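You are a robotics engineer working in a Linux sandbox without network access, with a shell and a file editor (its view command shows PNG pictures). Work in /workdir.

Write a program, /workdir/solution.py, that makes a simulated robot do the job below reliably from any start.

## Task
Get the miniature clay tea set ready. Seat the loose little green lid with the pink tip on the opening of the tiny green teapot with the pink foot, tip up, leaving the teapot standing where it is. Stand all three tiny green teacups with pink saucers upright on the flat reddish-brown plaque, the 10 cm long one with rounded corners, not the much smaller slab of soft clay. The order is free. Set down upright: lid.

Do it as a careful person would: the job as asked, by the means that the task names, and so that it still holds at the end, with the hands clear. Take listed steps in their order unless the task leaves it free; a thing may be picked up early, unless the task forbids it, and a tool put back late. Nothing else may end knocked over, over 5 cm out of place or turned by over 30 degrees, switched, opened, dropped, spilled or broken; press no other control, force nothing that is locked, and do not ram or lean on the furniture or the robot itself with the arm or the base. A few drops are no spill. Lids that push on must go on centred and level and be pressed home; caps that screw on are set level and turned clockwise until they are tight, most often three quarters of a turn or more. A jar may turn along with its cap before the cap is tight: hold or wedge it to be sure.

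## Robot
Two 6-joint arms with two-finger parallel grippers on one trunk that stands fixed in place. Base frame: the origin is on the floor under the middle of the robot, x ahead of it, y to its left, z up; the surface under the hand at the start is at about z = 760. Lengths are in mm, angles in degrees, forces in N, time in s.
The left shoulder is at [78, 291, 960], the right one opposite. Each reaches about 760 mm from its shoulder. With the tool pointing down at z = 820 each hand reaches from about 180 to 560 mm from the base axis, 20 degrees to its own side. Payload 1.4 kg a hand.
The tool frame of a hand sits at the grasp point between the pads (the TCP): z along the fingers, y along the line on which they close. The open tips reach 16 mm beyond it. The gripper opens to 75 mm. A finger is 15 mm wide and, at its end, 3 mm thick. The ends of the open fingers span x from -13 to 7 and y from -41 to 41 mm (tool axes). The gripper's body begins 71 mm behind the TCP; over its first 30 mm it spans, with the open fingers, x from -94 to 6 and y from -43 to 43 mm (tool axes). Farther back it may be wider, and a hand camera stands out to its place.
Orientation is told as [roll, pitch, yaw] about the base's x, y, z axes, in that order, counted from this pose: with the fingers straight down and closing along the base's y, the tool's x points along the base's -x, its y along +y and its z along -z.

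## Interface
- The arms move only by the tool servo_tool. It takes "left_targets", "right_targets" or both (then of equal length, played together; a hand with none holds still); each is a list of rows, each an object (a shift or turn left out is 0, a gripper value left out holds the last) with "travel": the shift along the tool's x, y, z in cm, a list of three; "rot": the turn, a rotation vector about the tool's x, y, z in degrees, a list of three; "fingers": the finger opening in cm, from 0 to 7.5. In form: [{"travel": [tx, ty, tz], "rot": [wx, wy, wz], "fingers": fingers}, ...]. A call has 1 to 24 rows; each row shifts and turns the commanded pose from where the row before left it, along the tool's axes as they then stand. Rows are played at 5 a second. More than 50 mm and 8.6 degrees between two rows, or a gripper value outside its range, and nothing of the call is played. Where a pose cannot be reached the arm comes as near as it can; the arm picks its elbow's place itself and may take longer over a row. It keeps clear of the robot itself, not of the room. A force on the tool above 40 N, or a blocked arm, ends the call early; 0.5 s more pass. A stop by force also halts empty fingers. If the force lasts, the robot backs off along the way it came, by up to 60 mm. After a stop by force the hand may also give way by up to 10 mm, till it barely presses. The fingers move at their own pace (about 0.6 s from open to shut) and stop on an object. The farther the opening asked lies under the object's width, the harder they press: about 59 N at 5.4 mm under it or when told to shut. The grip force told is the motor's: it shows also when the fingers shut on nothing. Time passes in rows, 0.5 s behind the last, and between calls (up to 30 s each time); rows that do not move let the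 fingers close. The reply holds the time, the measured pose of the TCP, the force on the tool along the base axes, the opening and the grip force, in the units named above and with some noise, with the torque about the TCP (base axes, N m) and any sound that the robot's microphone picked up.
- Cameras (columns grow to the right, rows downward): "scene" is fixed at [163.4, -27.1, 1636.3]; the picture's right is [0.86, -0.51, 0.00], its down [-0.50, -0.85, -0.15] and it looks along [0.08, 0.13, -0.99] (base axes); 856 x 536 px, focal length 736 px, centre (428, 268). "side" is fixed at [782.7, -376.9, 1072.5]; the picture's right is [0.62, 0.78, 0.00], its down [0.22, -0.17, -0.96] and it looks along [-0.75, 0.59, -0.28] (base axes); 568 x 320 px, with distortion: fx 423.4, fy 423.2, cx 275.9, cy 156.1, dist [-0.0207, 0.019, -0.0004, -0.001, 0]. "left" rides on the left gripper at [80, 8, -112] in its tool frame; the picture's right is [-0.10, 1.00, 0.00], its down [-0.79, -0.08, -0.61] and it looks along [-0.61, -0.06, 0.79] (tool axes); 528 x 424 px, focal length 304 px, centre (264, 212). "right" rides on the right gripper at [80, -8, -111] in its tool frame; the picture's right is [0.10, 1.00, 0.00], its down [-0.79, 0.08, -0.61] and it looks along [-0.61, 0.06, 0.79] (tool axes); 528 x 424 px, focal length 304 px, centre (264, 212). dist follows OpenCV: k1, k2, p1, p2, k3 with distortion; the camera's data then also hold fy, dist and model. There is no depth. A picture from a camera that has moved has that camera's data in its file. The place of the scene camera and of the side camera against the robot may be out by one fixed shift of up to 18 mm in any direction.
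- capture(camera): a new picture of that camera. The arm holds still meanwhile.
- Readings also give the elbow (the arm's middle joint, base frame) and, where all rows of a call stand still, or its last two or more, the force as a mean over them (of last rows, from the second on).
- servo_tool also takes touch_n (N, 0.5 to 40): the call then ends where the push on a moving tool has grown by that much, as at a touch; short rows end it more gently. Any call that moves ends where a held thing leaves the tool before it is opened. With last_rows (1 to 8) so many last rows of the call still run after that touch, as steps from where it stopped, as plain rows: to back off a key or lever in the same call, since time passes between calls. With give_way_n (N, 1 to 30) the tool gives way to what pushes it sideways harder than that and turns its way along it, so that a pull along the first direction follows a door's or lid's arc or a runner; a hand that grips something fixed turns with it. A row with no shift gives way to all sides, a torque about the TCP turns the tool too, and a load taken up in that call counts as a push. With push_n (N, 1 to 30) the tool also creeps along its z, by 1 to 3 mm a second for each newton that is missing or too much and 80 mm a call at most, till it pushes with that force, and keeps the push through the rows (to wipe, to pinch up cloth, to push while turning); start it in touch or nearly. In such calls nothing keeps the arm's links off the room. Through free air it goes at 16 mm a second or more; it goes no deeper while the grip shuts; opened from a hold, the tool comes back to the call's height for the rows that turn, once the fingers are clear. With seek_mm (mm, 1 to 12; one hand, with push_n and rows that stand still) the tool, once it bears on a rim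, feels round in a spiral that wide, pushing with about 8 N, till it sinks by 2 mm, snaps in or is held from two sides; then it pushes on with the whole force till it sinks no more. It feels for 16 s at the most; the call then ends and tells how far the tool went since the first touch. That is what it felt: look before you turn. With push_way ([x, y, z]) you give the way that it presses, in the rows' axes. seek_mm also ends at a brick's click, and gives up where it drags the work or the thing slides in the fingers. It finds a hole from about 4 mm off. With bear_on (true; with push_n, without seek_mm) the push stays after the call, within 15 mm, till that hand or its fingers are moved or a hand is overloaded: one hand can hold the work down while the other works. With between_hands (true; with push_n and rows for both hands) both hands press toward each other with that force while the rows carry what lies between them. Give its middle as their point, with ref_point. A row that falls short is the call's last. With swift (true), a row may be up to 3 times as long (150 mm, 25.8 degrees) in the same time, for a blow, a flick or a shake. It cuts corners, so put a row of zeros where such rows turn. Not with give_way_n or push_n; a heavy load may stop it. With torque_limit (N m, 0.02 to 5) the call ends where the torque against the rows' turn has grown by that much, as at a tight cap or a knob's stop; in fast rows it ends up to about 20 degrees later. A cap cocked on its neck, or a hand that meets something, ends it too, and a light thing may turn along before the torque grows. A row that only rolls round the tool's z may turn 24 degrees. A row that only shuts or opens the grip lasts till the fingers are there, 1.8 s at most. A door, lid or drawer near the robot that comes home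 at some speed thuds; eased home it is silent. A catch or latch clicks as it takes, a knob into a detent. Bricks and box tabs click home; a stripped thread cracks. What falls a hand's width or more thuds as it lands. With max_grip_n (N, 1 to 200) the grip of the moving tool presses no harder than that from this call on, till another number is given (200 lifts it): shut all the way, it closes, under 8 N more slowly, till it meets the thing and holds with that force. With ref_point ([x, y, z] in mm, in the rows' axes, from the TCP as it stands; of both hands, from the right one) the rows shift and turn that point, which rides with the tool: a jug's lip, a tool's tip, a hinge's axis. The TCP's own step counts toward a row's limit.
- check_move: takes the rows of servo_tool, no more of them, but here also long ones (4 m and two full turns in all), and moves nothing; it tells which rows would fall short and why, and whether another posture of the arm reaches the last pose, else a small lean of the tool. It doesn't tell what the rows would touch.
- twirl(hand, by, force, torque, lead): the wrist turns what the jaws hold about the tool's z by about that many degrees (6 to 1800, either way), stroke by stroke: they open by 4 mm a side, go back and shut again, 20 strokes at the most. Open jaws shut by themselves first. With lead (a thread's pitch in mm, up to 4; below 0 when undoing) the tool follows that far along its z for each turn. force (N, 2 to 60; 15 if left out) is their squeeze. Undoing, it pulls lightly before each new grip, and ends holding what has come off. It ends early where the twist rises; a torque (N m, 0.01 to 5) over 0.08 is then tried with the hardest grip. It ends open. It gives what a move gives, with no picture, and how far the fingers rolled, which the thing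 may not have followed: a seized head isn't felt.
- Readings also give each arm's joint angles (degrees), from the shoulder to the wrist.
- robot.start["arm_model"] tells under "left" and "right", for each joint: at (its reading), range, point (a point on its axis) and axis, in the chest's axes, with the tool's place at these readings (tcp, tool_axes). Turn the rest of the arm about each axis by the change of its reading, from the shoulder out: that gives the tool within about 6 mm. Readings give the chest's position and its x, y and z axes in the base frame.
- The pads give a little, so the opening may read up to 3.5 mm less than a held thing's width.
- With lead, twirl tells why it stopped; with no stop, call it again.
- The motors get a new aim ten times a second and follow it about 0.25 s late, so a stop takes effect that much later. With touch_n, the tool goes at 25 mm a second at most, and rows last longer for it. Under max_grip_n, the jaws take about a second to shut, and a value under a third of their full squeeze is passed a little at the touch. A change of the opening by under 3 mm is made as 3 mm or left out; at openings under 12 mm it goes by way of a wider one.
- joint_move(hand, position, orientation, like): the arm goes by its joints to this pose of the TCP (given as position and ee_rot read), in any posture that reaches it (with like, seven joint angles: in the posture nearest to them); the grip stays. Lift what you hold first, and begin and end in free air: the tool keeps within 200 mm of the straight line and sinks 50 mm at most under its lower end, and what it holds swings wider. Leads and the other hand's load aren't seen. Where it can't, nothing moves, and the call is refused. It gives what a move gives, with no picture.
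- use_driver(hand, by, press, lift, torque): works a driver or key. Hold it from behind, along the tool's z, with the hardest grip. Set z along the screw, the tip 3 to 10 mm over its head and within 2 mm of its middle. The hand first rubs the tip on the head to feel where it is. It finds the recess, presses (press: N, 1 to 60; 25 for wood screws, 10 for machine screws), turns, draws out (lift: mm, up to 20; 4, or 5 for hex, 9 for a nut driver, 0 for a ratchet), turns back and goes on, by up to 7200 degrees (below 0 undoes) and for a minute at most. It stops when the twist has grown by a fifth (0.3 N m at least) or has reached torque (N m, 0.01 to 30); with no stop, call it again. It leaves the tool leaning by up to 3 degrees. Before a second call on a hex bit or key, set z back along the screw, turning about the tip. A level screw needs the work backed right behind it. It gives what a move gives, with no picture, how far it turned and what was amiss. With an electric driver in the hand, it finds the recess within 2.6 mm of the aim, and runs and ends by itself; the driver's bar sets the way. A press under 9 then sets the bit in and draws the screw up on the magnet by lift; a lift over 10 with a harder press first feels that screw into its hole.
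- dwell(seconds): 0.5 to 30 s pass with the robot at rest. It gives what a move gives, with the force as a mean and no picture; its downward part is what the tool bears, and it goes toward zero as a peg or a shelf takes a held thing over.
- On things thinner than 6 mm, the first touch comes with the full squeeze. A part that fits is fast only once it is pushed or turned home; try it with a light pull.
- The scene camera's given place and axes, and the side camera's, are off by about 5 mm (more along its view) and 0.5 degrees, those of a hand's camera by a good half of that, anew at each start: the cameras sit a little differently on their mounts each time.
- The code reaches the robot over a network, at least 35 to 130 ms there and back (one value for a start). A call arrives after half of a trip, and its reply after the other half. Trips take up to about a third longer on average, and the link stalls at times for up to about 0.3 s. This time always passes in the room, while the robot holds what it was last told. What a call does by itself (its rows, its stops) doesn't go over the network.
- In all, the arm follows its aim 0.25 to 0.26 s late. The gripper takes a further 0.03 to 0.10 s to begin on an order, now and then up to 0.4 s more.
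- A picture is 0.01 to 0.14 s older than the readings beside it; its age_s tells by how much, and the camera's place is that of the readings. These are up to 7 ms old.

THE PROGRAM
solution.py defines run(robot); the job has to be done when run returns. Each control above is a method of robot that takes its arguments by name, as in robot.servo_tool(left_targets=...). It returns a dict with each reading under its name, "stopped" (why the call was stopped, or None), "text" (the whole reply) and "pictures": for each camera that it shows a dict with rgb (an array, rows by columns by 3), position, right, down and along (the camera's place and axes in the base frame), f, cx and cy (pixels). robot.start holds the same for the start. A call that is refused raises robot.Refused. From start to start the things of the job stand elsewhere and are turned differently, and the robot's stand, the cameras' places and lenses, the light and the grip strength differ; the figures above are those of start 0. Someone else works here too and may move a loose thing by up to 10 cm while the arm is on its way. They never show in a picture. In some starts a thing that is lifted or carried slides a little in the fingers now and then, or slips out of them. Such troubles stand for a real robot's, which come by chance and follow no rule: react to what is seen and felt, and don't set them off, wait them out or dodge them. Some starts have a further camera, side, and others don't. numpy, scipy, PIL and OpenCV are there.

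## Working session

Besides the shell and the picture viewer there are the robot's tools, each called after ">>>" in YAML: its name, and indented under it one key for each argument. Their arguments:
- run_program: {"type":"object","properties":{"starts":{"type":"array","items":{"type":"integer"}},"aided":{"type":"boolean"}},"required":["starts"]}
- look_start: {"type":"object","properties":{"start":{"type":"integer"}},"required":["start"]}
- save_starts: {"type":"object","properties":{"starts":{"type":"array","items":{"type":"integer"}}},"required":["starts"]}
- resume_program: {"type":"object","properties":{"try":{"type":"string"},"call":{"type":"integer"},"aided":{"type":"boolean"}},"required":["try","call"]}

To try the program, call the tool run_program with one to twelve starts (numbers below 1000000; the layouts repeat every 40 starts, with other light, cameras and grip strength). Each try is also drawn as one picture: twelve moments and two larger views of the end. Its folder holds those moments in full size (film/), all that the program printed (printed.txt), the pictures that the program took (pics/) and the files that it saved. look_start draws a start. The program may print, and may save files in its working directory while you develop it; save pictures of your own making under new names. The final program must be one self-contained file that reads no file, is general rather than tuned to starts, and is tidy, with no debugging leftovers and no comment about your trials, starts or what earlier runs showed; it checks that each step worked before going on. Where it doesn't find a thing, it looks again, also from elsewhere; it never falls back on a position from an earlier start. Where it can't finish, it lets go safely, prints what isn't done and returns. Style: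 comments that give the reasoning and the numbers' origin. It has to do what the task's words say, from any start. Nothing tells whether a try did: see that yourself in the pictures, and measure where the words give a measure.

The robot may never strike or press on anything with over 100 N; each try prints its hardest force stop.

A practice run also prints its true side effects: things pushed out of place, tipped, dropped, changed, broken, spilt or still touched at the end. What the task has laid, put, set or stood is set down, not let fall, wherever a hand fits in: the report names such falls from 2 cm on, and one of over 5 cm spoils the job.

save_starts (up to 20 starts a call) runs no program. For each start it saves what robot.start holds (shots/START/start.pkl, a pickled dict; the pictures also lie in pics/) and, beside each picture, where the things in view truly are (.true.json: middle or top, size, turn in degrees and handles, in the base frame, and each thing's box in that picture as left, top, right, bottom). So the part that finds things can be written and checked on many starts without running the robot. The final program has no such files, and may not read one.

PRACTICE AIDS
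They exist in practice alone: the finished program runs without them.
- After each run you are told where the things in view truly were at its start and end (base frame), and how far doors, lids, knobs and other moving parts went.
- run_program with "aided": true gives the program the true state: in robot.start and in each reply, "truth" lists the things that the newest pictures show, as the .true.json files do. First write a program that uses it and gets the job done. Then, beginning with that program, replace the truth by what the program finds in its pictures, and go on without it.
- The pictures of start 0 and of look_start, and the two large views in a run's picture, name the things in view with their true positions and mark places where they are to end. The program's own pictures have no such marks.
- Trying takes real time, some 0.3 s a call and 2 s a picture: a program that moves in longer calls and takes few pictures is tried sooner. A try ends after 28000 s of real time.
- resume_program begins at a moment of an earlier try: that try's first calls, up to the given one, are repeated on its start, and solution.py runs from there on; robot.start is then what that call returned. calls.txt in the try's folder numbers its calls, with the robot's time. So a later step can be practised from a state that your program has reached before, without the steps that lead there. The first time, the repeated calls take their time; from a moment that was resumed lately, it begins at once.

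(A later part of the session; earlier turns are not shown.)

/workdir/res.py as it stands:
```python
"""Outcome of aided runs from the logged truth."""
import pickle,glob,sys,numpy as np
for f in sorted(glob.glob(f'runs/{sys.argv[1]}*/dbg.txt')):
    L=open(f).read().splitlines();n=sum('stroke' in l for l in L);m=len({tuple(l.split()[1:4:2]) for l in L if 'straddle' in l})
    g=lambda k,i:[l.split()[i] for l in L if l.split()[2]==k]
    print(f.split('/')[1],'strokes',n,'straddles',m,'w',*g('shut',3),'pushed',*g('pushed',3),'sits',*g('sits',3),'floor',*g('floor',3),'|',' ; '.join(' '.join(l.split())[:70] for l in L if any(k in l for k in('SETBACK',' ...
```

>>> run_program:
  starts: [118,119,120,84,130,135,150,116,85,86,88,89]
  aided: true

```text
start 118: the program ran to its end; ended at 273 s after 205 calls; force stops 0; side effects: none; picture: runs/038_start118/film.png
truly, at the start (base frame, mm): clay teapot lid middle [353.0, 113.0, 766.0], turned 58.0 degrees; clay teapot middle [506.0, 187.0, 771.0], turned 91.0 degrees; clay teacup with pressed-on saucer middle [495.0, -175.0, 770.0], turned 148.0 degrees; clay base plaque top [380.0, 0.0, 766.0], turned -90.0 degrees; clay teacup with pressed-on saucer middle [515.0, -136.0, 769.0], turned -128.0 degrees; clay teacup with pressed-on saucer middle [512.0, -104.0, 769.0], turned -78.0 degrees; clay base plaque middle [380.0, 0.0, 763.0], turned -90.0 degrees; orange clay figurine middle [512.0, 17.0, 779.0], turned -90.0 degrees; clay ox middle [539.0, 23.0, 787.0], turned -90.0 degrees; small wooden tray middle [515.0, -135.0, 764.0], turned -90.0 degrees; clay watermelon half middle [583.0, 24.0, 800.0], turned -90.0 degrees; clay watermelon half middle [580.0, 14.0, 800.0], turned -90.0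 degrees; clay watermelon middle [584.0, 2.0, 804.0], turned -90.0 degrees; clay plate middle [507.0, -268.0, 769.0], turned -90.0 degrees; clay strawberry middle [598.0, 21.0, 801.0], turned -90.0 degrees; clay fruit cart middle [596.0, 11.0, 780.0], turned -90.0 degrees
truly, at the end (base frame, mm): clay teapot lid middle [505.0, 185.0, 786.0], turned 51.0 degrees; clay teapot middle [505.0, 187.0, 771.0], turned 91.0 degrees; clay teacup with pressed-on saucer middle [375.0, -27.0, 772.0], turned -129.0 degrees; clay base plaque top [380.0, 0.0, 766.0], turned -90.0 degrees; clay teacup with pressed-on saucer middle [392.0, 0.0, 771.0], turned -119.0 degrees; clay teacup with pressed-on saucer middle [376.0, 30.0, 771.0], turned -109.0 degrees; clay flatbread middle [509.0, -340.0, 769.0], turned -90.0 degrees; clay plum middle [509.0, -410.0, 773.0], turned -40.0 degrees; clay plate middle [507.0, -302.0, 769.0], turned -90.0 degrees; clay plate middle [507.0, -268.0, 769.0], turned -90.0 degrees; clay water pitcher middle [553.0, -352.0, 776.0], turned -90.0 degrees; clay griddle middle [547.0, -310.0, 770.0], turned -110.0 degrees; clay cooking stove middle [543.0, -262.0, 774.0], turned -82.0 degrees; banding wheel plate middle [340.0, -630.0, 814.0], turned to -0.0 degrees (shut 0.0, open 360.0); display board middle [565.0, -340.0, 764.0], turned -90.0 degrees; clay tree middle [613.0, -328.0, 803.0], turned -60.0 degrees
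truly, parts that move: clay house door turns from 0 (shut) to 100 (open) degrees: 38 at the start, 38 to 38 on the way, 38 at the end; banding wheel plate turns from 0 (shut) to 360 (open) degrees: -0 at the start, -0 to -0 on the way, -0 at the end
Done: the lid is seated and the cups are on the plaque.
46 pictures;

start 119: the program ran to its end; ended at 288 s after 204 calls; force stops 0; side effects: none; picture: runs/038_start119/film.png
truly, at the start (base frame, mm): clay teapot lid middle [245.0, 229.0, 766.0], turned 107.0 degrees; clay teapot middle [517.0, 224.0, 771.0], turned 155.0 degrees; clay teacup with pressed-on saucer middle [454.0, -122.0, 770.0], turned 19.0 degrees; clay base plaque top [330.0, 50.0, 766.0], turned -90.0 degrees; clay teacup with pressed-on saucer middle [465.0, -86.0, 769.0], turned -128.0 degrees; clay teacup with pressed-on saucer middle [442.0, -44.0, 769.0], turned 9.0 degrees; small wooden tray middle [465.0, -85.0, 764.0], turned -90.0 degrees; clay base plaque middle [330.0, 50.0, 763.0], turned -90.0 degrees; clay plate middle [457.0, -218.0, 769.0], turned -90.0 degrees; orange clay figurine middle [462.0, 67.0, 779.0], turned -90.0 degrees; clay cooking stove middle [493.0, -212.0, 774.0], turned -82.0 degrees; clay plate middle [457.0, -252.0, 769.0], turned -90.0 degrees; clay ox middle [489.0, 74.0, 787.0], turned -90.0 degrees; clay watermelon middle [534.0, 53.0, 804.0], turned -90.0 degrees; clay watermelon half middle [530.0, 64.0, 800.0], turned -90.0 degrees; clay griddle middle [497.0, -260.0, 770.0], turned -110.0 degrees
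truly, at the end (base frame, mm): clay teapot lid middle [519.0, 222.0, 786.0], turned -87.0 degrees; clay teapot middle [517.0, 224.0, 771.0], turned 155.0 degrees; clay teacup with pressed-on saucer middle [324.0, 24.0, 772.0], turned 28.0 degrees; clay base plaque top [330.0, 50.0, 766.0], turned -90.0 degrees; clay teacup with pressed-on saucer middle [341.0, 49.0, 771.0], turned -173.0 degrees; clay teacup with pressed-on saucer middle [331.0, 84.0, 771.0], turned 74.0 degrees; clay plum middle [459.0, -360.0, 773.0], turned -40.0 degrees; clay lemon middle [459.0, -326.0, 773.0], turned -90.0 degrees; clay flatbread middle [459.0, -290.0, 769.0], turned -90.0 degrees; clay plate middle [457.0, -252.0, 769.0], turned -90.0 degrees; clay cooking pot middle [499.0, -336.0, 774.0], turned -90.0 degrees; clay pail middle [501.0, -372.0, 777.0], turned -90.0 degrees; clay water pitcher middle [503.0, -302.0, 776.0], turned -90.0 degrees; banding wheel plate middle [290.0, -580.0, 814.0], turned to -0.0 degrees (shut 0.0, open 360.0); clay plate middle [457.0, -218.0, 769.0], turned -90.0 degrees; clay griddle middle [497.0, -260.0, 770.0], turned -110.0 degrees
truly, parts that move: banding wheel plate turns from 0 (shut) to 360 (open) degrees: -0 at the start, -0 to -0 on the way, -0 at the end; clay house door turns from 0 (shut) to 100 (open) degrees: 38 at the start, 38 to 38 on the way, 38 at the end
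Done: the lid is seated and the cups are on the plaque.
47 pictures;

start 120: the program ran to its end; ended at 279 s after 199 calls; force stops 0; side effects: none; picture: runs/038_start120/film.png
truly, at the start (base frame, mm): clay teapot lid middle [258.0, 226.0, 766.0], turned 67.0 degrees; clay teapot middle [381.0, 160.0, 771.0], turned -77.0 degrees; clay teacup with pressed-on saucer middle [420.0, -43.0, 770.0], turned 47.0 degrees; clay base plaque top [280.0, 50.0, 766.0], turned -90.0 degrees; clay teacup with pressed-on saucer middle [415.0, -86.0, 769.0], turned -128.0 degrees; clay teacup with pressed-on saucer middle [368.0, -68.0, 765.0], turned 169.0 degrees; clay plate middle [407.0, -218.0, 769.0], turned -90.0 degrees; small wooden tray middle [415.0, -85.0, 764.0], turned -90.0 degrees; clay cooking stove middle [443.0, -212.0, 774.0], turned -82.0 degrees; clay plate middle [407.0, -252.0, 769.0], turned -90.0 degrees; clay griddle middle [447.0, -260.0, 770.0], turned -110.0 degrees; clay water well middle [507.0, -217.0, 793.0], turned -80.0 degrees; clay flatbread middle [409.0, -290.0, 769.0], turned -90.0 degrees; clay tree middle [513.0, -278.0, 803.0], turned -60.0 degrees; blue clay figurine middle [535.0, 234.0, 782.0], turned -90.0 degrees; clay water pitcher middle [453.0, -302.0, 776.0], turned -90.0 degrees
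truly, at the end (base frame, mm): clay teapot lid middle [380.0, 162.0, 786.0], turned 105.0 degrees; clay teapot middle [381.0, 160.0, 771.0], turned -77.0 degrees; clay teacup with pressed-on saucer middle [277.0, 78.0, 772.0], turned 51.0 degrees; clay base plaque top [280.0, 50.0, 766.0], turned -90.0 degrees; clay teacup with pressed-on saucer middle [272.0, 23.0, 771.0], turned -105.0 degrees; clay teacup with pressed-on saucer middle [294.0, 52.0, 771.0], turned -154.0 degrees; clay plum middle [409.0, -360.0, 773.0], turned -40.0 degrees; clay lemon middle [409.0, -326.0, 773.0], turned -90.0 degrees; clay flatbread middle [409.0, -290.0, 769.0], turned -90.0 degrees; clay pail middle [451.0, -372.0, 777.0], turned -90.0 degrees; clay cooking pot middle [449.0, -336.0, 774.0], turned -90.0 degrees; clay water pitcher middle [453.0, -302.0, 776.0], turned -90.0 degrees; clay plate middle [407.0, -252.0, 769.0], turned -90.0 degrees; clay griddle middle [447.0, -260.0, 770.0], turned -110.0 degrees; display board middle [465.0, -290.0, 764.0], turned -90.0 degrees; clay plate middle [407.0, -218.0, 769.0], turned -90.0 degrees
Done: the lid is seated and the cups are on the plaque.
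46 pictures;

start 84: the program ran to its end; ended at 294 s after 200 calls; force stops 0; side effects: none; picture: runs/038_start84/film.png
truly, at the start (base frame, mm): clay teapot lid middle [406.0, 313.0, 766.0], turned -166.0 degrees; clay teapot middle [563.0, 164.0, 771.0], turned -169.0 degrees; clay teacup with pressed-on saucer middle [503.0, -121.0, 770.0], turned -80.0 degrees; clay base plaque top [380.0, 50.0, 766.0], turned -90.0 degrees; clay teacup with pressed-on saucer middle [515.0, -86.0, 769.0], turned -128.0 degrees; clay teacup with pressed-on saucer middle [495.0, -45.0, 769.0], turned 51.0 degrees; clay base plaque middle [380.0, 50.0, 763.0], turned -90.0 degrees; clay plate middle [507.0, -218.0, 769.0], turned -90.0 degrees; small wooden tray middle [515.0, -85.0, 764.0], turned -90.0 degrees; clay plate middle [507.0, -252.0, 769.0], turned -90.0 degrees; clay cooking stove middle [543.0, -212.0, 774.0], turned -82.0 degrees; orange clay figurine middle [512.0, 67.0, 779.0], turned -90.0 degrees; clay flatbread middle [509.0, -290.0, 769.0], turned -90.0 degrees; clay ox middle [539.0, 73.0, 787.0], turned -90.0 degrees; clay griddle middle [547.0, -260.0, 770.0], turned -110.0 degrees; clay lemon middle [509.0, -326.0, 773.0], turned -90.0 degrees
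truly, at the end (base frame, mm): clay teapot lid middle [565.0, 165.0, 786.0], turned -30.0 degrees; clay teapot middle [563.0, 164.0, 771.0], turned -169.0 degrees; clay teacup with pressed-on saucer middle [379.0, 78.0, 772.0], turned 43.0 degrees; clay base plaque top [380.0, 50.0, 766.0], turned -90.0 degrees; clay teacup with pressed-on saucer middle [375.0, 21.0, 771.0], turned -127.0 degrees; clay teacup with pressed-on saucer middle [400.0, 57.0, 771.0], turned 121.0 degrees; clay plum middle [509.0, -360.0, 773.0], turned -40.0 degrees; clay lemon middle [509.0, -326.0, 773.0], turned -90.0 degrees; banding wheel plate middle [340.0, -580.0, 814.0], turned to -0.0 degrees (shut 0.0, open 360.0); clay flatbread middle [509.0, -290.0, 769.0], turned -90.0 degrees; clay plate middle [507.0, -252.0, 769.0], turned -90.0 degrees; clay cooking pot middle [549.0, -336.0, 774.0], turned -90.0 degrees; clay pail middle [551.0, -372.0, 777.0], turned -90.0 degrees; clay water pitcher middle [553.0, -302.0, 776.0], turned -90.0 degrees; clay plate middle [507.0, -218.0, 769.0], turned -90.0 degrees; banding wheel middle [340.0, -580.0, 778.0], turned -90.0 degrees
truly, parts that move: banding wheel plate turns from 0 (shut) to 360 (open) degrees: -0 at the start, -0 to -0 on the way, -0 at the end; clay house door turns from 0 (shut) to 100 (open) degrees: 38 at the start, 38 to 38 on the way, 38 at the end
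Done: the lid is seated and the cups are on the plaque.
49 pictures;

start 130: the program ran to its end; ended at 359 s after 250 calls; force stops 0; side effects: none; picture: runs/038_start130/film.png
truly, at the start (base frame, mm): clay teapot lid middle [391.0, 131.0, 766.0], turned 125.0 degrees; clay teapot middle [417.0, 251.0, 771.0], turned 64.0 degrees; clay teacup with pressed-on saucer middle [442.0, -121.0, 770.0], turned -24.0 degrees; clay base plaque top [330.0, 50.0, 766.0], turned -90.0 degrees; clay teacup with pressed-on saucer middle [465.0, -86.0, 769.0], turned -128.0 degrees; clay teacup with pressed-on saucer middle [512.0, -45.0, 765.0], turned 14.0 degrees; orange clay figurine middle [462.0, 67.0, 779.0], turned -90.0 degrees; clay ox middle [489.0, 73.0, 787.0], turned -90.0 degrees; clay base plaque middle [330.0, 50.0, 763.0], turned -90.0 degrees; clay watermelon half middle [533.0, 74.0, 800.0], turned -90.0 degrees; clay watermelon half middle [530.0, 64.0, 800.0], turned -90.0 degrees; blue clay figurine middle [585.0, 234.0, 782.0], turned -90.0 degrees; clay strawberry middle [548.0, 71.0, 801.0], turned -90.0 degrees; clay watermelon middle [534.0, 52.0, 804.0], turned -90.0 degrees; clay doll middle [594.0, 217.0, 784.0], turned -90.0 degrees; clay plate middle [457.0, -218.0, 769.0], turned -90.0 degrees
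truly, at the end (base frame, mm): clay teapot lid middle [416.0, 249.0, 786.0], turned 148.0 degrees; clay teapot middle [417.0, 251.0, 771.0], turned 64.0 degrees; clay teacup with pressed-on saucer middle [327.0, 24.0, 772.0], turned 19.0 degrees; clay base plaque top [330.0, 50.0, 766.0], turned -90.0 degrees; clay teacup with pressed-on saucer middle [341.0, 49.0, 771.0], turned -134.0 degrees; clay teacup with pressed-on saucer middle [327.0, 81.0, 771.0], turned 40.0 degrees; clay plum middle [459.0, -360.0, 773.0], turned -40.0 degrees; clay lemon middle [459.0, -326.0, 773.0], turned -90.0 degrees; clay flatbread middle [459.0, -290.0, 769.0], turned -90.0 degrees; clay plate middle [457.0, -252.0, 769.0], turned -90.0 degrees; clay cooking pot middle [499.0, -336.0, 774.0], turned -90.0 degrees; clay pail middle [501.0, -372.0, 777.0], turned -90.0 degrees; clay water pitcher middle [503.0, -302.0, 776.0], turned -90.0 degrees; banding wheel plate middle [290.0, -580.0, 814.0], turned to -0.0 degrees (shut 0.0, open 360.0); clay plate middle [457.0, -218.0, 769.0], turned -90.0 degrees; clay griddle middle [497.0, -260.0, 770.0], turned -110.0 degrees
truly, parts that move: banding wheel plate turns from 0 (shut) to 360 (open) degrees: -0 at the start, -0 to -0 on the way, -0 at the end; clay house door turns from 0 (shut) to 100 (open) degrees: 38 at the start, 38 to 38 on the way, 38 at the end
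Done: the lid is seated and the cups are on the plaque.
58 pictures; the fingers do not get hold of the cup

start 135: the program ran to its end; ended at 286 s after 203 calls; force stops 0; side effects: none; picture: runs/038_start135/film.png
truly, at the start (base frame, mm): clay teapot lid middle [355.0, 184.0, 766.0], turned 118.0 degrees; clay teapot middle [435.0, 170.0, 771.0], turned 80.0 degrees; clay teacup with pressed-on saucer middle [444.0, 28.0, 766.0], turned 180.0 degrees; clay base plaque top [330.0, 100.0, 766.0], turned -90.0 degrees; clay teacup with pressed-on saucer middle [465.0, -36.0, 769.0], turned -128.0 degrees; clay teacup with pressed-on saucer middle [441.0, -77.0, 769.0], turned 180.0 degrees; clay plate middle [457.0, -168.0, 769.0], turned -90.0 degrees; small wooden tray middle [465.0, -35.0, 764.0], turned -90.0 degrees; clay base plaque middle [330.0, 100.0, 763.0], turned -90.0 degrees; clay plate middle [457.0, -202.0, 769.0], turned -90.0 degrees; orange clay figurine middle [462.0, 117.0, 779.0], turned -90.0 degrees; clay cooking stove middle [493.0, -162.0, 774.0], turned -82.0 degrees; clay ox middle [490.0, 123.0, 787.0], turned -90.0 degrees; clay flatbread middle [459.0, -240.0, 769.0], turned -90.0 degrees; clay watermelon half middle [533.0, 124.0, 800.0], turned -90.0 degrees; clay watermelon half middle [530.0, 114.0, 800.0], turned -90.0 degrees
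truly, at the end (base frame, mm): clay teapot lid middle [436.0, 167.0, 786.0], turned 112.0 degrees; clay teapot middle [436.0, 170.0, 771.0], turned 81.0 degrees; clay teacup with pressed-on saucer middle [323.0, 101.0, 772.0], turned -128.0 degrees; clay base plaque top [332.0, 99.0, 766.0], turned -90.0 degrees; clay teacup with pressed-on saucer middle [324.0, 128.0, 771.0], turned -40.0 degrees; clay teacup with pressed-on saucer middle [335.0, 80.0, 771.0], turned -159.0 degrees; banding wheel plate middle [290.0, -530.0, 814.0], turned to -0.0 degrees (shut 0.0, open 360.0); clay lemon middle [459.0, -276.0, 773.0], turned -90.0 degrees; clay pail middle [501.0, -322.0, 777.0], turned -90.0 degrees; clay flatbread middle [459.0, -240.0, 769.0], turned -90.0 degrees; banding wheel middle [290.0, -530.0, 778.0], turned -90.0 degrees; clay water pitcher middle [503.0, -252.0, 776.0], turned -90.0 degrees; clay plate middle [457.0, -202.0, 769.0], turned -90.0 degrees; clay charpai cot middle [557.0, -306.0, 778.0], turned -98.0 degrees; display board middle [515.0, -240.0, 764.0], turned -90.0 degrees; clay griddle middle [497.0, -210.0, 770.0], turned -110.0 degrees
truly, parts that move: banding wheel plate turns from 0 (shut) to 360 (open) degrees: -0 at the start, -0 to -0 on the way, -0 at the end
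Done: the lid is seated and the cups are on the plaque.
48 pictures; the cup is no longer there

start 150: the program ran to its end; ended at 285 s after 198 calls; force stops 0; side effects: none; picture: runs/038_start150/film.png
truly, at the start (base frame, mm): clay teapot lid middle [359.0, 229.0, 766.0], turned 172.0 degrees; clay teapot middle [583.0, 299.0, 771.0], turned 159.0 degrees; clay teacup with pressed-on saucer middle [512.0, -68.0, 770.0], turned -70.0 degrees; clay base plaque top [380.0, 100.0, 766.0], turned -90.0 degrees; clay teacup with pressed-on saucer middle [515.0, -36.0, 769.0], turned -128.0 degrees; clay teacup with pressed-on saucer middle [558.0, -13.0, 765.0], turned -98.0 degrees; clay base plaque middle [380.0, 100.0, 763.0], turned -90.0 degrees; orange clay figurine middle [512.0, 117.0, 779.0], turned -90.0 degrees; small wooden tray middle [515.0, -35.0, 764.0], turned -90.0 degrees; clay plate middle [507.0, -168.0, 769.0], turned -90.0 degrees; clay ox middle [540.0, 123.0, 787.0], turned -90.0 degrees; clay plate middle [507.0, -202.0, 769.0], turned -90.0 degrees; clay cooking stove middle [543.0, -162.0, 774.0], turned -82.0 degrees; clay watermelon half middle [580.0, 114.0, 800.0], turned -90.0 degrees; clay watermelon half middle [583.0, 124.0, 800.0], turned -90.0 degrees; clay flatbread middle [509.0, -240.0, 769.0], turned -90.0 degrees
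truly, at the end (base frame, mm): clay teapot lid middle [586.0, 298.0, 786.0], turned 172.0 degrees; clay teapot middle [584.0, 298.0, 771.0], turned 159.0 degrees; clay teacup with pressed-on saucer middle [378.0, 127.0, 772.0], turned 36.0 degrees; clay base plaque top [380.0, 100.0, 766.0], turned -90.0 degrees; clay teacup with pressed-on saucer middle [381.0, 74.0, 771.0], turned -95.0 degrees; clay teacup with pressed-on saucer middle [394.0, 103.0, 771.0], turned -111.0 degrees; banding wheel plate middle [340.0, -530.0, 814.0], turned to -0.0 degrees (shut 0.0, open 360.0); banding wheel middle [340.0, -530.0, 778.0], turned -90.0 degrees; clay plum middle [509.0, -310.0, 773.0], turned -40.0 degrees; clay flatbread middle [509.0, -240.0, 769.0], turned -90.0 degrees; clay pail middle [551.0, -322.0, 777.0], turned -90.0 degrees; clay cooking pot middle [549.0, -286.0, 774.0], turned -90.0 degrees; clay plate middle [507.0, -202.0, 769.0], turned -90.0 degrees; clay water pitcher middle [553.0, -252.0, 776.0], turned -90.0 degrees; clay plate middle [507.0, -168.0, 769.0], turned -90.0 degrees; clay griddle middle [547.0, -210.0, 770.0], turned -110.0 degrees
truly, parts that move: banding wheel plate turns from 0 (shut) to 360 (open) degrees: -0 at the start, -0 to -0 on the way, -0 at the end; clay house door turns from 0 (shut) to 100 (open) degrees: 38 at the start, 38 to 38 on the way, 38 at the end
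Done: the lid is seated and the cups are on the plaque.
46 pictures;

start 116: the program ran to its end; ended at 332 s after 238 calls; force stops 0; side effects: none; picture: runs/038_start116/film.png
truly, at the start (base frame, mm): clay teapot lid middle [325.0, 97.0, 766.0], turned 70.0 degrees; clay teapot middle [550.0, 214.0, 771.0], turned -19.0 degrees; clay teacup with pressed-on saucer middle [527.0, -172.0, 770.0], turned -1.0 degrees; clay base plaque top [380.0, 0.0, 766.0], turned -90.0 degrees; clay teacup with pressed-on saucer middle [515.0, -136.0, 769.0], turned -128.0 degrees; clay teacup with pressed-on saucer middle [527.0, -97.0, 769.0], turned 79.0 degrees; clay base plaque middle [380.0, 0.0, 763.0], turned -90.0 degrees; clay plate middle [507.0, -268.0, 769.0], turned -90.0 degrees; orange clay figurine middle [512.0, 17.0, 779.0], turned -90.0 degrees; small wooden tray middle [515.0, -135.0, 764.0], turned -90.0 degrees; clay plate middle [507.0, -302.0, 769.0], turned -90.0 degrees; clay ox middle [539.0, 23.0, 787.0], turned -90.0 degrees; clay cooking stove middle [543.0, -262.0, 774.0], turned -82.0 degrees; clay watermelon half middle [583.0, 24.0, 800.0], turned -90.0 degrees; clay watermelon half middle [580.0, 14.0, 800.0], turned -90.0 degrees; clay griddle middle [547.0, -310.0, 770.0], turned -110.0 degrees
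truly, at the end (base frame, mm): clay teapot lid middle [544.0, 214.0, 786.0], turned -170.0 degrees; clay teapot middle [547.0, 213.0, 771.0], turned -18.0 degrees; clay teacup with pressed-on saucer middle [397.0, 8.0, 772.0], turned -49.0 degrees; clay base plaque top [380.0, 0.0, 766.0], turned -90.0 degrees; clay teacup with pressed-on saucer middle [372.0, -28.0, 771.0], turned -120.0 degrees; clay teacup with pressed-on saucer middle [374.0, 30.0, 771.0], turned 65.0 degrees; clay lemon middle [509.0, -376.0, 773.0], turned -90.0 degrees; clay flatbread middle [509.0, -340.0, 769.0], turned -90.0 degrees; clay plate middle [507.0, -302.0, 769.0], turned -90.0 degrees; clay plate middle [507.0, -268.0, 769.0], turned -90.0 degrees; clay cooking pot middle [549.0, -386.0, 774.0], turned -90.0 degrees; clay water pitcher middle [553.0, -352.0, 776.0], turned -90.0 degrees; clay griddle middle [547.0, -310.0, 770.0], turned -110.0 degrees; clay cooking stove middle [543.0, -262.0, 774.0], turned -82.0 degrees; display board middle [565.0, -340.0, 764.0], turned -90.0 degrees; banding wheel plate middle [340.0, -630.0, 814.0], turned to -0.0 degrees (shut 0.0, open 360.0)
truly, parts that move: clay house door turns from 0 (shut) to 100 (open) degrees: 38 at the start, 38 to 38 on the way, 38 at the end; banding wheel plate turns from 0 (shut) to 360 (open) degrees: -0 at the start, -0 to -0 on the way, -0 at the end
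Done: the lid is seated and the cups are on the plaque.
52 pictures; something is in the way of the fingers

start 85: the program ran to its end; ended at 1442 s after 1154 calls; force stops 0; side effects: none; picture: runs/038_start85/film.png
truly, at the start (base frame, mm): clay teapot lid middle [292.0, 144.0, 766.0], turned -147.0 degrees; clay teapot middle [461.0, 197.0, 771.0], turned 175.0 degrees; clay teacup with pressed-on saucer middle [451.0, -130.0, 770.0], turned -77.0 degrees; clay base plaque top [330.0, 50.0, 766.0], turned -90.0 degrees; clay teacup with pressed-on saucer middle [465.0, -86.0, 769.0], turned -128.0 degrees; clay teacup with pressed-on saucer middle [442.0, -44.0, 769.0], turned -7.0 degrees; clay base plaque middle [330.0, 50.0, 763.0], turned -90.0 degrees; orange clay figurine middle [462.0, 67.0, 779.0], turned -90.0 degrees; clay ox middle [489.0, 73.0, 787.0], turned -90.0 degrees; clay watermelon half middle [533.0, 74.0, 800.0], turned -90.0 degrees; clay watermelon half middle [530.0, 64.0, 800.0], turned -90.0 degrees; clay watermelon middle [534.0, 52.0, 804.0], turned -90.0 degrees; clay strawberry middle [548.0, 71.0, 801.0], turned -90.0 degrees; clay fruit cart middle [546.0, 61.0, 780.0], turned -90.0 degrees; clay orange middle [559.0, 72.0, 803.0], turned -90.0 degrees; blue clay figurine middle [585.0, 234.0, 782.0], turned -90.0 degrees
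truly, at the end (base frame, mm): clay teapot lid middle [462.0, 192.0, 786.0], turned -139.0 degrees; clay teapot middle [461.0, 192.0, 771.0], turned 176.0 degrees; clay teacup with pressed-on saucer middle [334.0, 52.0, 772.0], turned -70.0 degrees; clay base plaque top [330.0, 50.0, 766.0], turned -90.0 degrees; clay teacup with pressed-on saucer middle [329.0, 22.0, 771.0], turned -135.0 degrees; clay teacup with pressed-on saucer middle [343.0, 81.0, 771.0], turned 25.0 degrees; clay lemon middle [459.0, -326.0, 773.0], turned -90.0 degrees; clay flatbread middle [459.0, -290.0, 769.0], turned -90.0 degrees; clay plate middle [457.0, -252.0, 769.0], turned -90.0 degrees; clay cooking pot middle [499.0, -336.0, 774.0], turned -90.0 degrees; clay water pitcher middle [503.0, -302.0, 776.0], turned -90.0 degrees; clay plate middle [457.0, -218.0, 769.0], turned -90.0 degrees; banding wheel plate middle [290.0, -580.0, 814.0], turned to -0.0 degrees (shut 0.0, open 360.0); clay griddle middle [497.0, -260.0, 770.0], turned -110.0 degrees; display board middle [515.0, -290.0, 764.0], turned -90.0 degrees; clay cooking stove middle [493.0, -212.0, 774.0], turned -82.0 degrees
truly, parts that move: banding wheel plate turns from 0 (shut) to 360 (open) degrees: -0 at the start, -0 to -0 on the way, -0 at the end; clay house door turns from 0 (shut) to 100 (open) degrees: 38 at the start, 38 to 38 on the way, 38 at the end
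Done: the lid is seated and the cups are on the plaque.
208 pictures; the lid does not go in; the lid does not go in; the lid does not go in; the lid does not go in; the lid does not go in; the lid does not go in

start 86: the program ran to its end; ended at 300 s after 205 calls; force stops 0; side effects: none; picture: runs/038_start86/film.png
truly, at the start (base frame, mm): clay teapot lid middle [382.0, 157.0, 766.0], turned 104.0 degrees; clay teapot middle [516.0, 135.0, 771.0], turned 9.0 degrees; clay teacup with pressed-on saucer middle [465.0, -122.0, 770.0], turned -172.0 degrees; clay base plaque top [330.0, 50.0, 766.0], turned -90.0 degrees; clay teacup with pressed-on saucer middle [465.0, -86.0, 769.0], turned -128.0 degrees; clay teacup with pressed-on saucer middle [455.0, -41.0, 769.0], turned 147.0 degrees; small wooden tray middle [465.0, -85.0, 764.0], turned -90.0 degrees; clay base plaque middle [330.0, 50.0, 763.0], turned -90.0 degrees; clay plate middle [457.0, -218.0, 769.0], turned -90.0 degrees; clay plate middle [457.0, -252.0, 769.0], turned -90.0 degrees; clay cooking stove middle [493.0, -212.0, 774.0], turned -82.0 degrees; orange clay figurine middle [462.0, 67.0, 779.0], turned -90.0 degrees; clay flatbread middle [459.0, -290.0, 769.0], turned -90.0 degrees; clay griddle middle [497.0, -260.0, 770.0], turned -110.0 degrees; clay ox middle [489.0, 74.0, 787.0], turned -90.0 degrees; clay watermelon middle [534.0, 53.0, 804.0], turned -90.0 degrees
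truly, at the end (base frame, mm): clay teapot lid middle [514.0, 135.0, 786.0], turned -129.0 degrees; clay teapot middle [516.0, 135.0, 771.0], turned 9.0 degrees; clay teacup with pressed-on saucer middle [341.0, 50.0, 772.0], turned -146.0 degrees; clay base plaque top [330.0, 50.0, 766.0], turned -90.0 degrees; clay teacup with pressed-on saucer middle [323.0, 26.0, 771.0], turned -119.0 degrees; clay teacup with pressed-on saucer middle [321.0, 80.0, 771.0], turned 59.0 degrees; clay plum middle [459.0, -360.0, 773.0], turned -40.0 degrees; clay lemon middle [459.0, -326.0, 773.0], turned -90.0 degrees; clay flatbread middle [459.0, -290.0, 769.0], turned -90.0 degrees; clay pail middle [501.0, -372.0, 777.0], turned -90.0 degrees; clay cooking pot middle [499.0, -336.0, 774.0], turned -90.0 degrees; clay plate middle [457.0, -252.0, 769.0], turned -90.0 degrees; clay water pitcher middle [503.0, -302.0, 776.0], turned -90.0 degrees; banding wheel plate middle [290.0, -580.0, 814.0], turned to -0.0 degrees (shut 0.0, open 360.0); clay plate middle [457.0, -218.0, 769.0], turned -90.0 degrees; clay griddle middle [497.0, -260.0, 770.0], turned -110.0 degrees
truly, parts that move: banding wheel plate turns from 0 (shut) to 360 (open) degrees: -0 at the start, -0 to -0 on the way, -0 at the end; clay house door turns from 0 (shut) to 100 (open) degrees: 38 at the start, 38 to 38 on the way, 38 at the end
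Done: the lid is seated and the cups are on the plaque.
46 pictures;

start 88: the program ran to its end; ended at 268 s after 199 calls; force stops 0; side effects: none; picture: runs/038_start88/film.png
truly, at the start (base frame, mm): clay teapot lid middle [289.0, 317.0, 766.0], turned -19.0 degrees; clay teapot middle [386.0, 246.0, 771.0], turned 2.0 degrees; clay teacup with pressed-on saucer middle [399.0, -79.0, 770.0], turned -145.0 degrees; clay base plaque top [280.0, 100.0, 766.0], turned -90.0 degrees; clay teacup with pressed-on saucer middle [415.0, -36.0, 769.0], turned -128.0 degrees; clay teacup with pressed-on saucer middle [438.0, 3.0, 769.0], turned 171.0 degrees; orange clay figurine middle [412.0, 117.0, 779.0], turned -90.0 degrees; clay ox middle [440.0, 123.0, 787.0], turned -90.0 degrees; clay watermelon half middle [483.0, 124.0, 800.0], turned -90.0 degrees; clay strawberry middle [498.0, 121.0, 801.0], turned -90.0 degrees; clay watermelon middle [484.0, 102.0, 804.0], turned -90.0 degrees; clay orange middle [509.0, 122.0, 803.0], turned -90.0 degrees; clay fruit cart middle [496.0, 111.0, 780.0], turned -90.0 degrees; clay apple middle [505.0, 113.0, 802.0], turned -90.0 degrees; small wooden tray middle [415.0, -35.0, 764.0], turned -90.0 degrees; blue clay figurine middle [535.0, 284.0, 782.0], turned -90.0 degrees
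truly, at the end (base frame, mm): clay teapot lid middle [384.0, 246.0, 786.0], turned -73.0 degrees; clay teapot middle [387.0, 246.0, 771.0], turned 3.0 degrees; clay teacup with pressed-on saucer middle [268.0, 124.0, 772.0], turned -144.0 degrees; clay base plaque top [280.0, 100.0, 766.0], turned -90.0 degrees; clay teacup with pressed-on saucer middle [274.0, 70.0, 771.0], turned -82.0 degrees; clay teacup with pressed-on saucer middle [286.0, 96.0, 771.0], turned -135.0 degrees; clay plum middle [409.0, -310.0, 773.0], turned -40.0 degrees; clay lemon middle [409.0, -276.0, 773.0], turned -90.0 degrees; clay pail middle [451.0, -322.0, 777.0], turned -90.0 degrees; clay cooking pot middle [449.0, -286.0, 774.0], turned -90.0 degrees; clay flatbread middle [409.0, -240.0, 769.0], turned -90.0 degrees; banding wheel plate middle [240.0, -530.0, 814.0], turned to -0.0 degrees (shut 0.0, open 360.0); clay water pitcher middle [453.0, -252.0, 776.0], turned -90.0 degrees; clay charpai cot middle [507.0, -306.0, 778.0], turned -98.0 degrees; clay plate middle [407.0, -202.0, 769.0], turned -90.0 degrees; display board middle [465.0, -240.0, 764.0], turned -90.0 degrees
truly, parts that move: banding wheel plate turns from 0 (shut) to 360 (open) degrees: -0 at the start, -0 to -0 on the way, -0 at the end; clay house door turns from 0 (shut) to 100 (open) degrees: 38 at the start, 38 to 38 on the way, 38 at the end
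Done: the lid is seated and the cups are on the plaque.
47 pictures;

start 89: the program ran to its end; ended at 284 s after 199 calls; force stops 0; side effects: none; picture: runs/038_start89/film.png
truly, at the start (base frame, mm): clay teapot lid middle [289.0, 124.0, 766.0], turned -97.0 degrees; clay teapot middle [469.0, 253.0, 771.0], turned -148.0 degrees; clay teacup with pressed-on saucer middle [431.0, -121.0, 770.0], turned 41.0 degrees; clay base plaque top [280.0, 50.0, 766.0], turned -90.0 degrees; clay teacup with pressed-on saucer middle [415.0, -86.0, 769.0], turned -128.0 degrees; clay teacup with pressed-on saucer middle [408.0, -41.0, 769.0], turned -161.0 degrees; clay base plaque middle [280.0, 50.0, 763.0], turned -90.0 degrees; orange clay figurine middle [412.0, 67.0, 779.0], turned -90.0 degrees; clay ox middle [439.0, 73.0, 787.0], turned -90.0 degrees; clay watermelon half middle [483.0, 74.0, 800.0], turned -90.0 degrees; clay watermelon half middle [480.0, 64.0, 800.0], turned -90.0 degrees; clay watermelon middle [484.0, 52.0, 804.0], turned -90.0 degrees; clay strawberry middle [498.0, 71.0, 801.0], turned -90.0 degrees; clay plate middle [407.0, -218.0, 769.0], turned -90.0 degrees; clay fruit cart middle [496.0, 61.0, 780.0], turned -90.0 degrees; clay orange middle [509.0, 72.0, 803.0], turned -90.0 degrees
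truly, at the end (base frame, mm): clay teapot lid middle [470.0, 254.0, 786.0], turned -76.0 degrees; clay teapot middle [469.0, 253.0, 771.0], turned -147.0 degrees; clay teacup with pressed-on saucer middle [294.0, 55.0, 772.0], turned 35.0 degrees; clay base plaque top [280.0, 50.0, 766.0], turned -90.0 degrees; clay teacup with pressed-on saucer middle [273.0, 26.0, 771.0], turned -120.0 degrees; clay teacup with pressed-on saucer middle [276.0, 80.0, 771.0], turned -141.0 degrees; clay plum middle [409.0, -360.0, 773.0], turned -40.0 degrees; clay lemon middle [409.0, -326.0, 773.0], turned -90.0 degrees; clay flatbread middle [409.0, -290.0, 769.0], turned -90.0 degrees; clay cooking pot middle [449.0, -336.0, 774.0], turned -90.0 degrees; clay water pitcher middle [453.0, -302.0, 776.0], turned -90.0 degrees; clay plate middle [407.0, -252.0, 769.0], turned -90.0 degrees; clay griddle middle [447.0, -260.0, 770.0], turned -110.0 degrees; display board middle [465.0, -290.0, 764.0], turned -90.0 degrees; clay plate middle [407.0, -218.0, 769.0], turned -90.0 degrees; clay charpai cot middle [507.0, -356.0, 778.0], turned -98.0 degrees
truly, parts that move: clay house door turns from 0 (shut) to 100 (open) degrees: 38 at the start, 38 to 38 on the way, 38 at the end
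Done: the lid is seated and the cups are on the plaque.
46 pictures;
```

```bash
cd /workdir && python res.py 038 | cut -c1-330; grep -v -e raw -e slide -e straddle runs/038_start85/dbg.txt | cut -c1-130 | sed -n 1,75p
```

```text
038_start116 strokes 3 straddles 10 w 11.20 9.20 14.80 9.40 pushed -2.36 sits 0.61 0.60 floor 0.26 0.26 0.40 0.20 | 28 151 SETBACK something is in the way of the fingers
038_start118 strokes 2 straddles 9 w 10.80 10.50 9.30 9.00 pushed -2.82 sits 0.51 0.58 floor -0.57 -0.91 -1.44 | 
038_start119 strokes 3 straddles 9 w 10.70 9.70 9.40 9.90 pushed -2.12 sits 1.24 1.21 floor 0.93 1.83 2.51 | 
038_start120 strokes 2 straddles 9 w 10.80 9.20 9.70 10.30 pushed -2.58 sits 0.47 0.51 floor 0.34 0.94 1.01 | 
038_start130 strokes 2 straddles 20 w 10.60 9.80 0.00 9.40 9.10 pushed -2.77 sits 0.65 0.68 floor 1.05 4.20 2.83 1.10 | 39 224 SETBACK the fingers do not get hold of the cup
038_start135 strokes 2 straddles 6 w 11.20 9.90 9.60 14.90 pushed -2.23 sits 0.51 0.39 floor 2.79 1.42 2.21 | 23 101 SETBACK the cup is no longer there
038_start150 strokes 2 straddles 10 w 10.50 9.50 9.90 10.20 pushed -1.80 sits 0.09 0.22 floor 1.43 1.43 1.62 | 
038_start84 strokes 4 straddles 9 w 10.50 9.40 9.40 9.80 pushed -1.95 sits 0.61 0.67 floor 4.50 3.64 3.08 | 
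038_start85 strokes 108 straddles 16 w 10.70 10.80 10.70 10.90 10.70 10.80 10.80 9.60 9.50 9.60 pushed -2.71 sits 1.32 1.18 floor 7.83 8.62 6.45 | 31 167 SETBACK the lid does not go in ; 56 362 SETBACK the lid does not go in ; 81 564 SETBACK the lid does not go in ; 106 765 SETBACK the lid does not go in ; 131 930 SETBACK the li
038_start86 strokes 2 straddles 10 w 10.60 9.40 9.90 9.90 pushed -2.10 sits 0.43 0.40 floor -0.69 -1.31 -0.61 | 
038_start88 strokes 4 straddles 7 w 11.00 9.50 9.90 9.90 pushed -2.80 sits 1.22 1.25 floor 0.73 1.37 0.52 | 
038_start89 strokes 2 straddles 9 w 10.60 9.50 9.40 9.90 pushed -2.53 sits 1.16 1.11 floor 0.12 0.50 0.51 | 
  0    10 calibrated right [-3.27  7.28  0.  ] [  82.21   -8.53 -113.83] [0.76 0.77 0.  ]
  3    25 calibrated left [2.57 2.27 0.  ] None [-0.08  0.26  0.  ]
  8    36 plan left 1.14 4 -60.00 -30.00
 10    51 press 9 3.51 10.81
 10    52 touch -11.90
 12    59 shut 10.70 [ 0.7  -0.29  2.83]
 15    78 press 5 5.94 9.84
 16    78 stroke 0 [1.35 2.34] [ 1.5   3.13 -7.77] [458.44 195.1  767.95]
 16    86 press 5 5.94 9.60
 17    86 stroke 1 [1.35 2.34] [ 0.54  1.96 -7.78] [458.71 195.64 767.95]
 17    95 press 5 5.94 9.78
 18    95 stroke 2 [1.35 2.34] [ 0.81  2.99 -7.86] [458.36 195.04 767.95]
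 18   104 press 5 5.94 9.73
 19   104 stroke 3 [1.35 2.34] [ 2.24  1.99 -7.9 ] [458.43 195.82 767.95]
 19   113 press 5 5.94 9.77
 20   113 lip -7.72
 20   113 stroke 4 [1.35 2.34] [-2.24  5.5   0.  ] [463.11 191.76 760.23]
 20   118 press 0 5.94 9.77
 21   118 stroke 5 [0. 0.] [-2.33  0.79  0.04] [462.73 192.72 760.23]
 21   123 press 0 5.94 9.93
 22   123 stroke 6 [0. 0.] [-0.84  0.13 -0.07] [462.6  192.9  760.23]
 22   128 press 0 5.94 9.89
 23   128 stroke 7 [0.1 0. ] [-0.01  0.36 -0.03] [462.36 192.67 760.23]
 23   132 press 0 5.94 9.84
 24   132 stroke 8 [ 0.1 -0.3] [ 0.47 -0.36 -0.24] [462.55 192.91 760.23]
 24   137 press 0 5.94 9.78
 25   137 stroke 9 [-0.2 -0.3] [-0.66 -0.1  -0.06] [462.45 192.3  760.23]
 25   142 press 0 5.94 9.93
 26   142 stroke 10 [-0.1 -0.5] [ 0.02 -0.88 -0.24] [462.59 192.91 760.23]
 26   147 press 0 5.94 9.57
 27   147 stroke 11 [0.5 0.3] [ 0.26 -0.69 -0.5 ] [462.38 193.19 760.23]
 27   152 press 0 5.94 9.70
 28   152 stroke 12 [0.5 0.3] [ 1.23  1.3  -0.16] [462.1  192.69 760.23]
 28   157 press 0 5.94 9.69
 29   157 stroke 13 [0.5 0.3] [ 0.77  0.81 -0.21] [462.32 192.77 760.23]
 29   162 press 0 5.94 9.67
 30   162 stroke 14 [0.4 0.2] [-0.07 -0.1  -0.38] [462.17 193.01 760.23]
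 30   167 press 0 5.94 9.75
 31   167 stroke 15 [0.6 0.2] [ 0.36  0.72 -0.29] [462.08 192.68 760.23]
 31   167 SETBACK the lid does not go in
 31   180 press 4 3.35 10.54
 31   181 touch 0.09
 31   190 strays []
 33   195 plan left 1.39 8 -52.50 -30.00
 35   209 press 7 2.67 7.89
 35   210 touch -10.80
 37   218 shut 10.80 [ 0.64 -0.91  3.31]
 40   235 press 4 5.85 9.07
 41   235 stroke 0 [1.35 2.34] [ 2.69  2.24 -7.  ] [458.11 195.19 768.39]
 41   243 press 4 5.85 9.13
 42   243 stroke 1 [1.35 2.34] [ 1.4   2.67 -7.06] [458.25 195.18 768.39]
 42   251 press 4 5.85 9.00
 43   251 stroke 2 [1.35 2.34] [ 2.72  2.33 -7.27] [457.9  194.9  768.39]
 43   259 press 4 5.85 9.01
 44   259 stroke 3 [1.35 2.34] [ 1.44  2.65 -7.09] [458.3  194.94 768.39]
 44   268 press 4 5.85 8.88
 45   268 stroke 4 [1.35 2.34] [ 1.17  2.14 -7.11] [458.22 194.65 768.39]
 45   276 press 5 5.85 10.22
 46   276 stroke 5 [1.35 2.34] [ 1.16  3.12 -7.28] [458.18 194.5  768.39]
 46   285 press 5 5.85 10.25
 47   285 stroke 6 [1.35 2.34] [ 1.24  2.52 -7.37] [458.13 194.56 768.39]
 47   293 press 4 5.85 9.00
 48   293 stroke 7 [1.35 2.34] [ 0.72  2.48 -7.21] [458.31 194.5  768.39]
 48   302 press 5 5.85 10.17
 49   302 stroke 8 [1.35 2.34] [ 1.46  2.05 -7.29] [458.47 194.72 768.39]
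 49   310 press 4 5.85 8.97
 50   310 stroke 9 [1.35 2.34] [ 0.79  2.11 -7.17] [458.68 195.   768.39]
 50   319 press 5 5.85 10.08
 51   319 stroke 10 [1.35 2.34] [ 2.63  2.58 -7.42] [458.18 194.46 768.39]
 51   327 press 4 5.85 8.94
 52   327 stroke 11 [1.35 2.34] [ 1.56  2.41 -7.27] [458.39 194.44 768.39]
 52   336 press 5 5.85 10.36
 53   336 stroke 12 [1.35 2.34] [ 1.35  3.05 -7.44] [458.18 194.1  768.39]
 53   345 press 5 5.85 10.21
 54   345 stroke 13 [1.35 2.34] [ 0.52  2.34 -7.42] [458.44 194.59 768.39]
```

```bash
cd /workdir; ls; ls src; wc -l src/*; cat build.sh final.sh; ls runs/038_start85 | head; ls runs/038_start85/pics | head -20
```

```text
an1.py
an10.py
an11.py
an12.py
an13.py
an14.py
an15.py
an16.py
an17.py
an18.py
an19.py
an2.py
an20.py
an21.py
an22.py
an23.py
an24.py
an25.py
an26.py
an27.py
an28.py
an29.py
an3.py
an30.py
an31.py
an32.py
an33.py
an34.py
an35.py
an36.py
an37.py
an38.py
an39.py
an4.py
an40.py
an41.py
an42.py
an43.py
an44.py
an45.py
an46.py
an47.py
an48.py
an49.py
an5.py
an50.py
an51.py
an52.py
an53.py
an54.py
an55.py
an56.py
an6.py
an7.py
base.py
build.sh
core.py
core_37.py
core_old.py
dv.py
fallen.pkl
final.py
final.sh
last.sh
lint.py
mont.py
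pics
pics.py
res.py
runs
shots
solution.py
src
src_bak30
src_bak34
src_bak37
src_v1
start0
tr.py
v
vis0.py
10_vision.py
20_fit.py
30_find.py
35_fallen.py
40_arm.py
50_job.py
dev_close.py
dev_cock.py
dev_collect.py
dev_creep.py
dev_cups.py
dev_drop.py
dev_exp.py
dev_joint.py
dev_over.py
dev_probe.py
dev_prof.py
dev_slip.py
dev_stroke.py
dev_wrap.py
   230 src/10_vision.py
   203 src/20_fit.py
   113 src/30_find.py
    90 src/35_fallen.py
   287 src/40_arm.py
   710 src/50_job.py
    20 src/dev_close.py
    17 src/dev_cock.py
    46 src/dev_collect.py
    25 src/dev_creep.py
    45 src/dev_cups.py
    42 src/dev_drop.py
    86 src/dev_exp.py
    22 src/dev_joint.py
    15 src/dev_over.py
    20 src/dev_probe.py
    29 src/dev_prof.py
    18 src/dev_slip.py
    24 src/dev_stroke.py
    40 src/dev_wrap.py
  2082 total
cd /workdir
cat src/10_vision.py src/20_fit.py src/30_find.py src/35_fallen.py src/40_arm.py src/5*.py > core.py
cat core.py src/dev_wrap.py > solution.py
echo 'def dbg(*a):print(*a)' >> core.py
python -c "import solution"
cd /workdir
cat src/10_vision.py src/20_fit.py src/30_find.py src/35_fallen.py src/40_arm.py src/50_job.py | grep -v '  # dev$' > final.py
python -c "import final" && cp final.py solution.py
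grep -n "dbg\|# dev" final.py; awk 'length>120{print FILENAME": "FNR": "length}' final.py; wc final.py
calls.txt
dbg.txt
film
film.png
log.pkl
pics
printed.txt
scenes.pkl
solution.py
000_left.json
000_left.png
000_right.json
000_right.png
000_scene.json
000_scene.png
000_side.json
000_side.png
003_scene.json
003_scene.png
005_right.json
005_right.png
009_right.json
009_right.png
012_right.json
012_right.png
015_right.json
015_right.png
017_right.json
017_right.png
```

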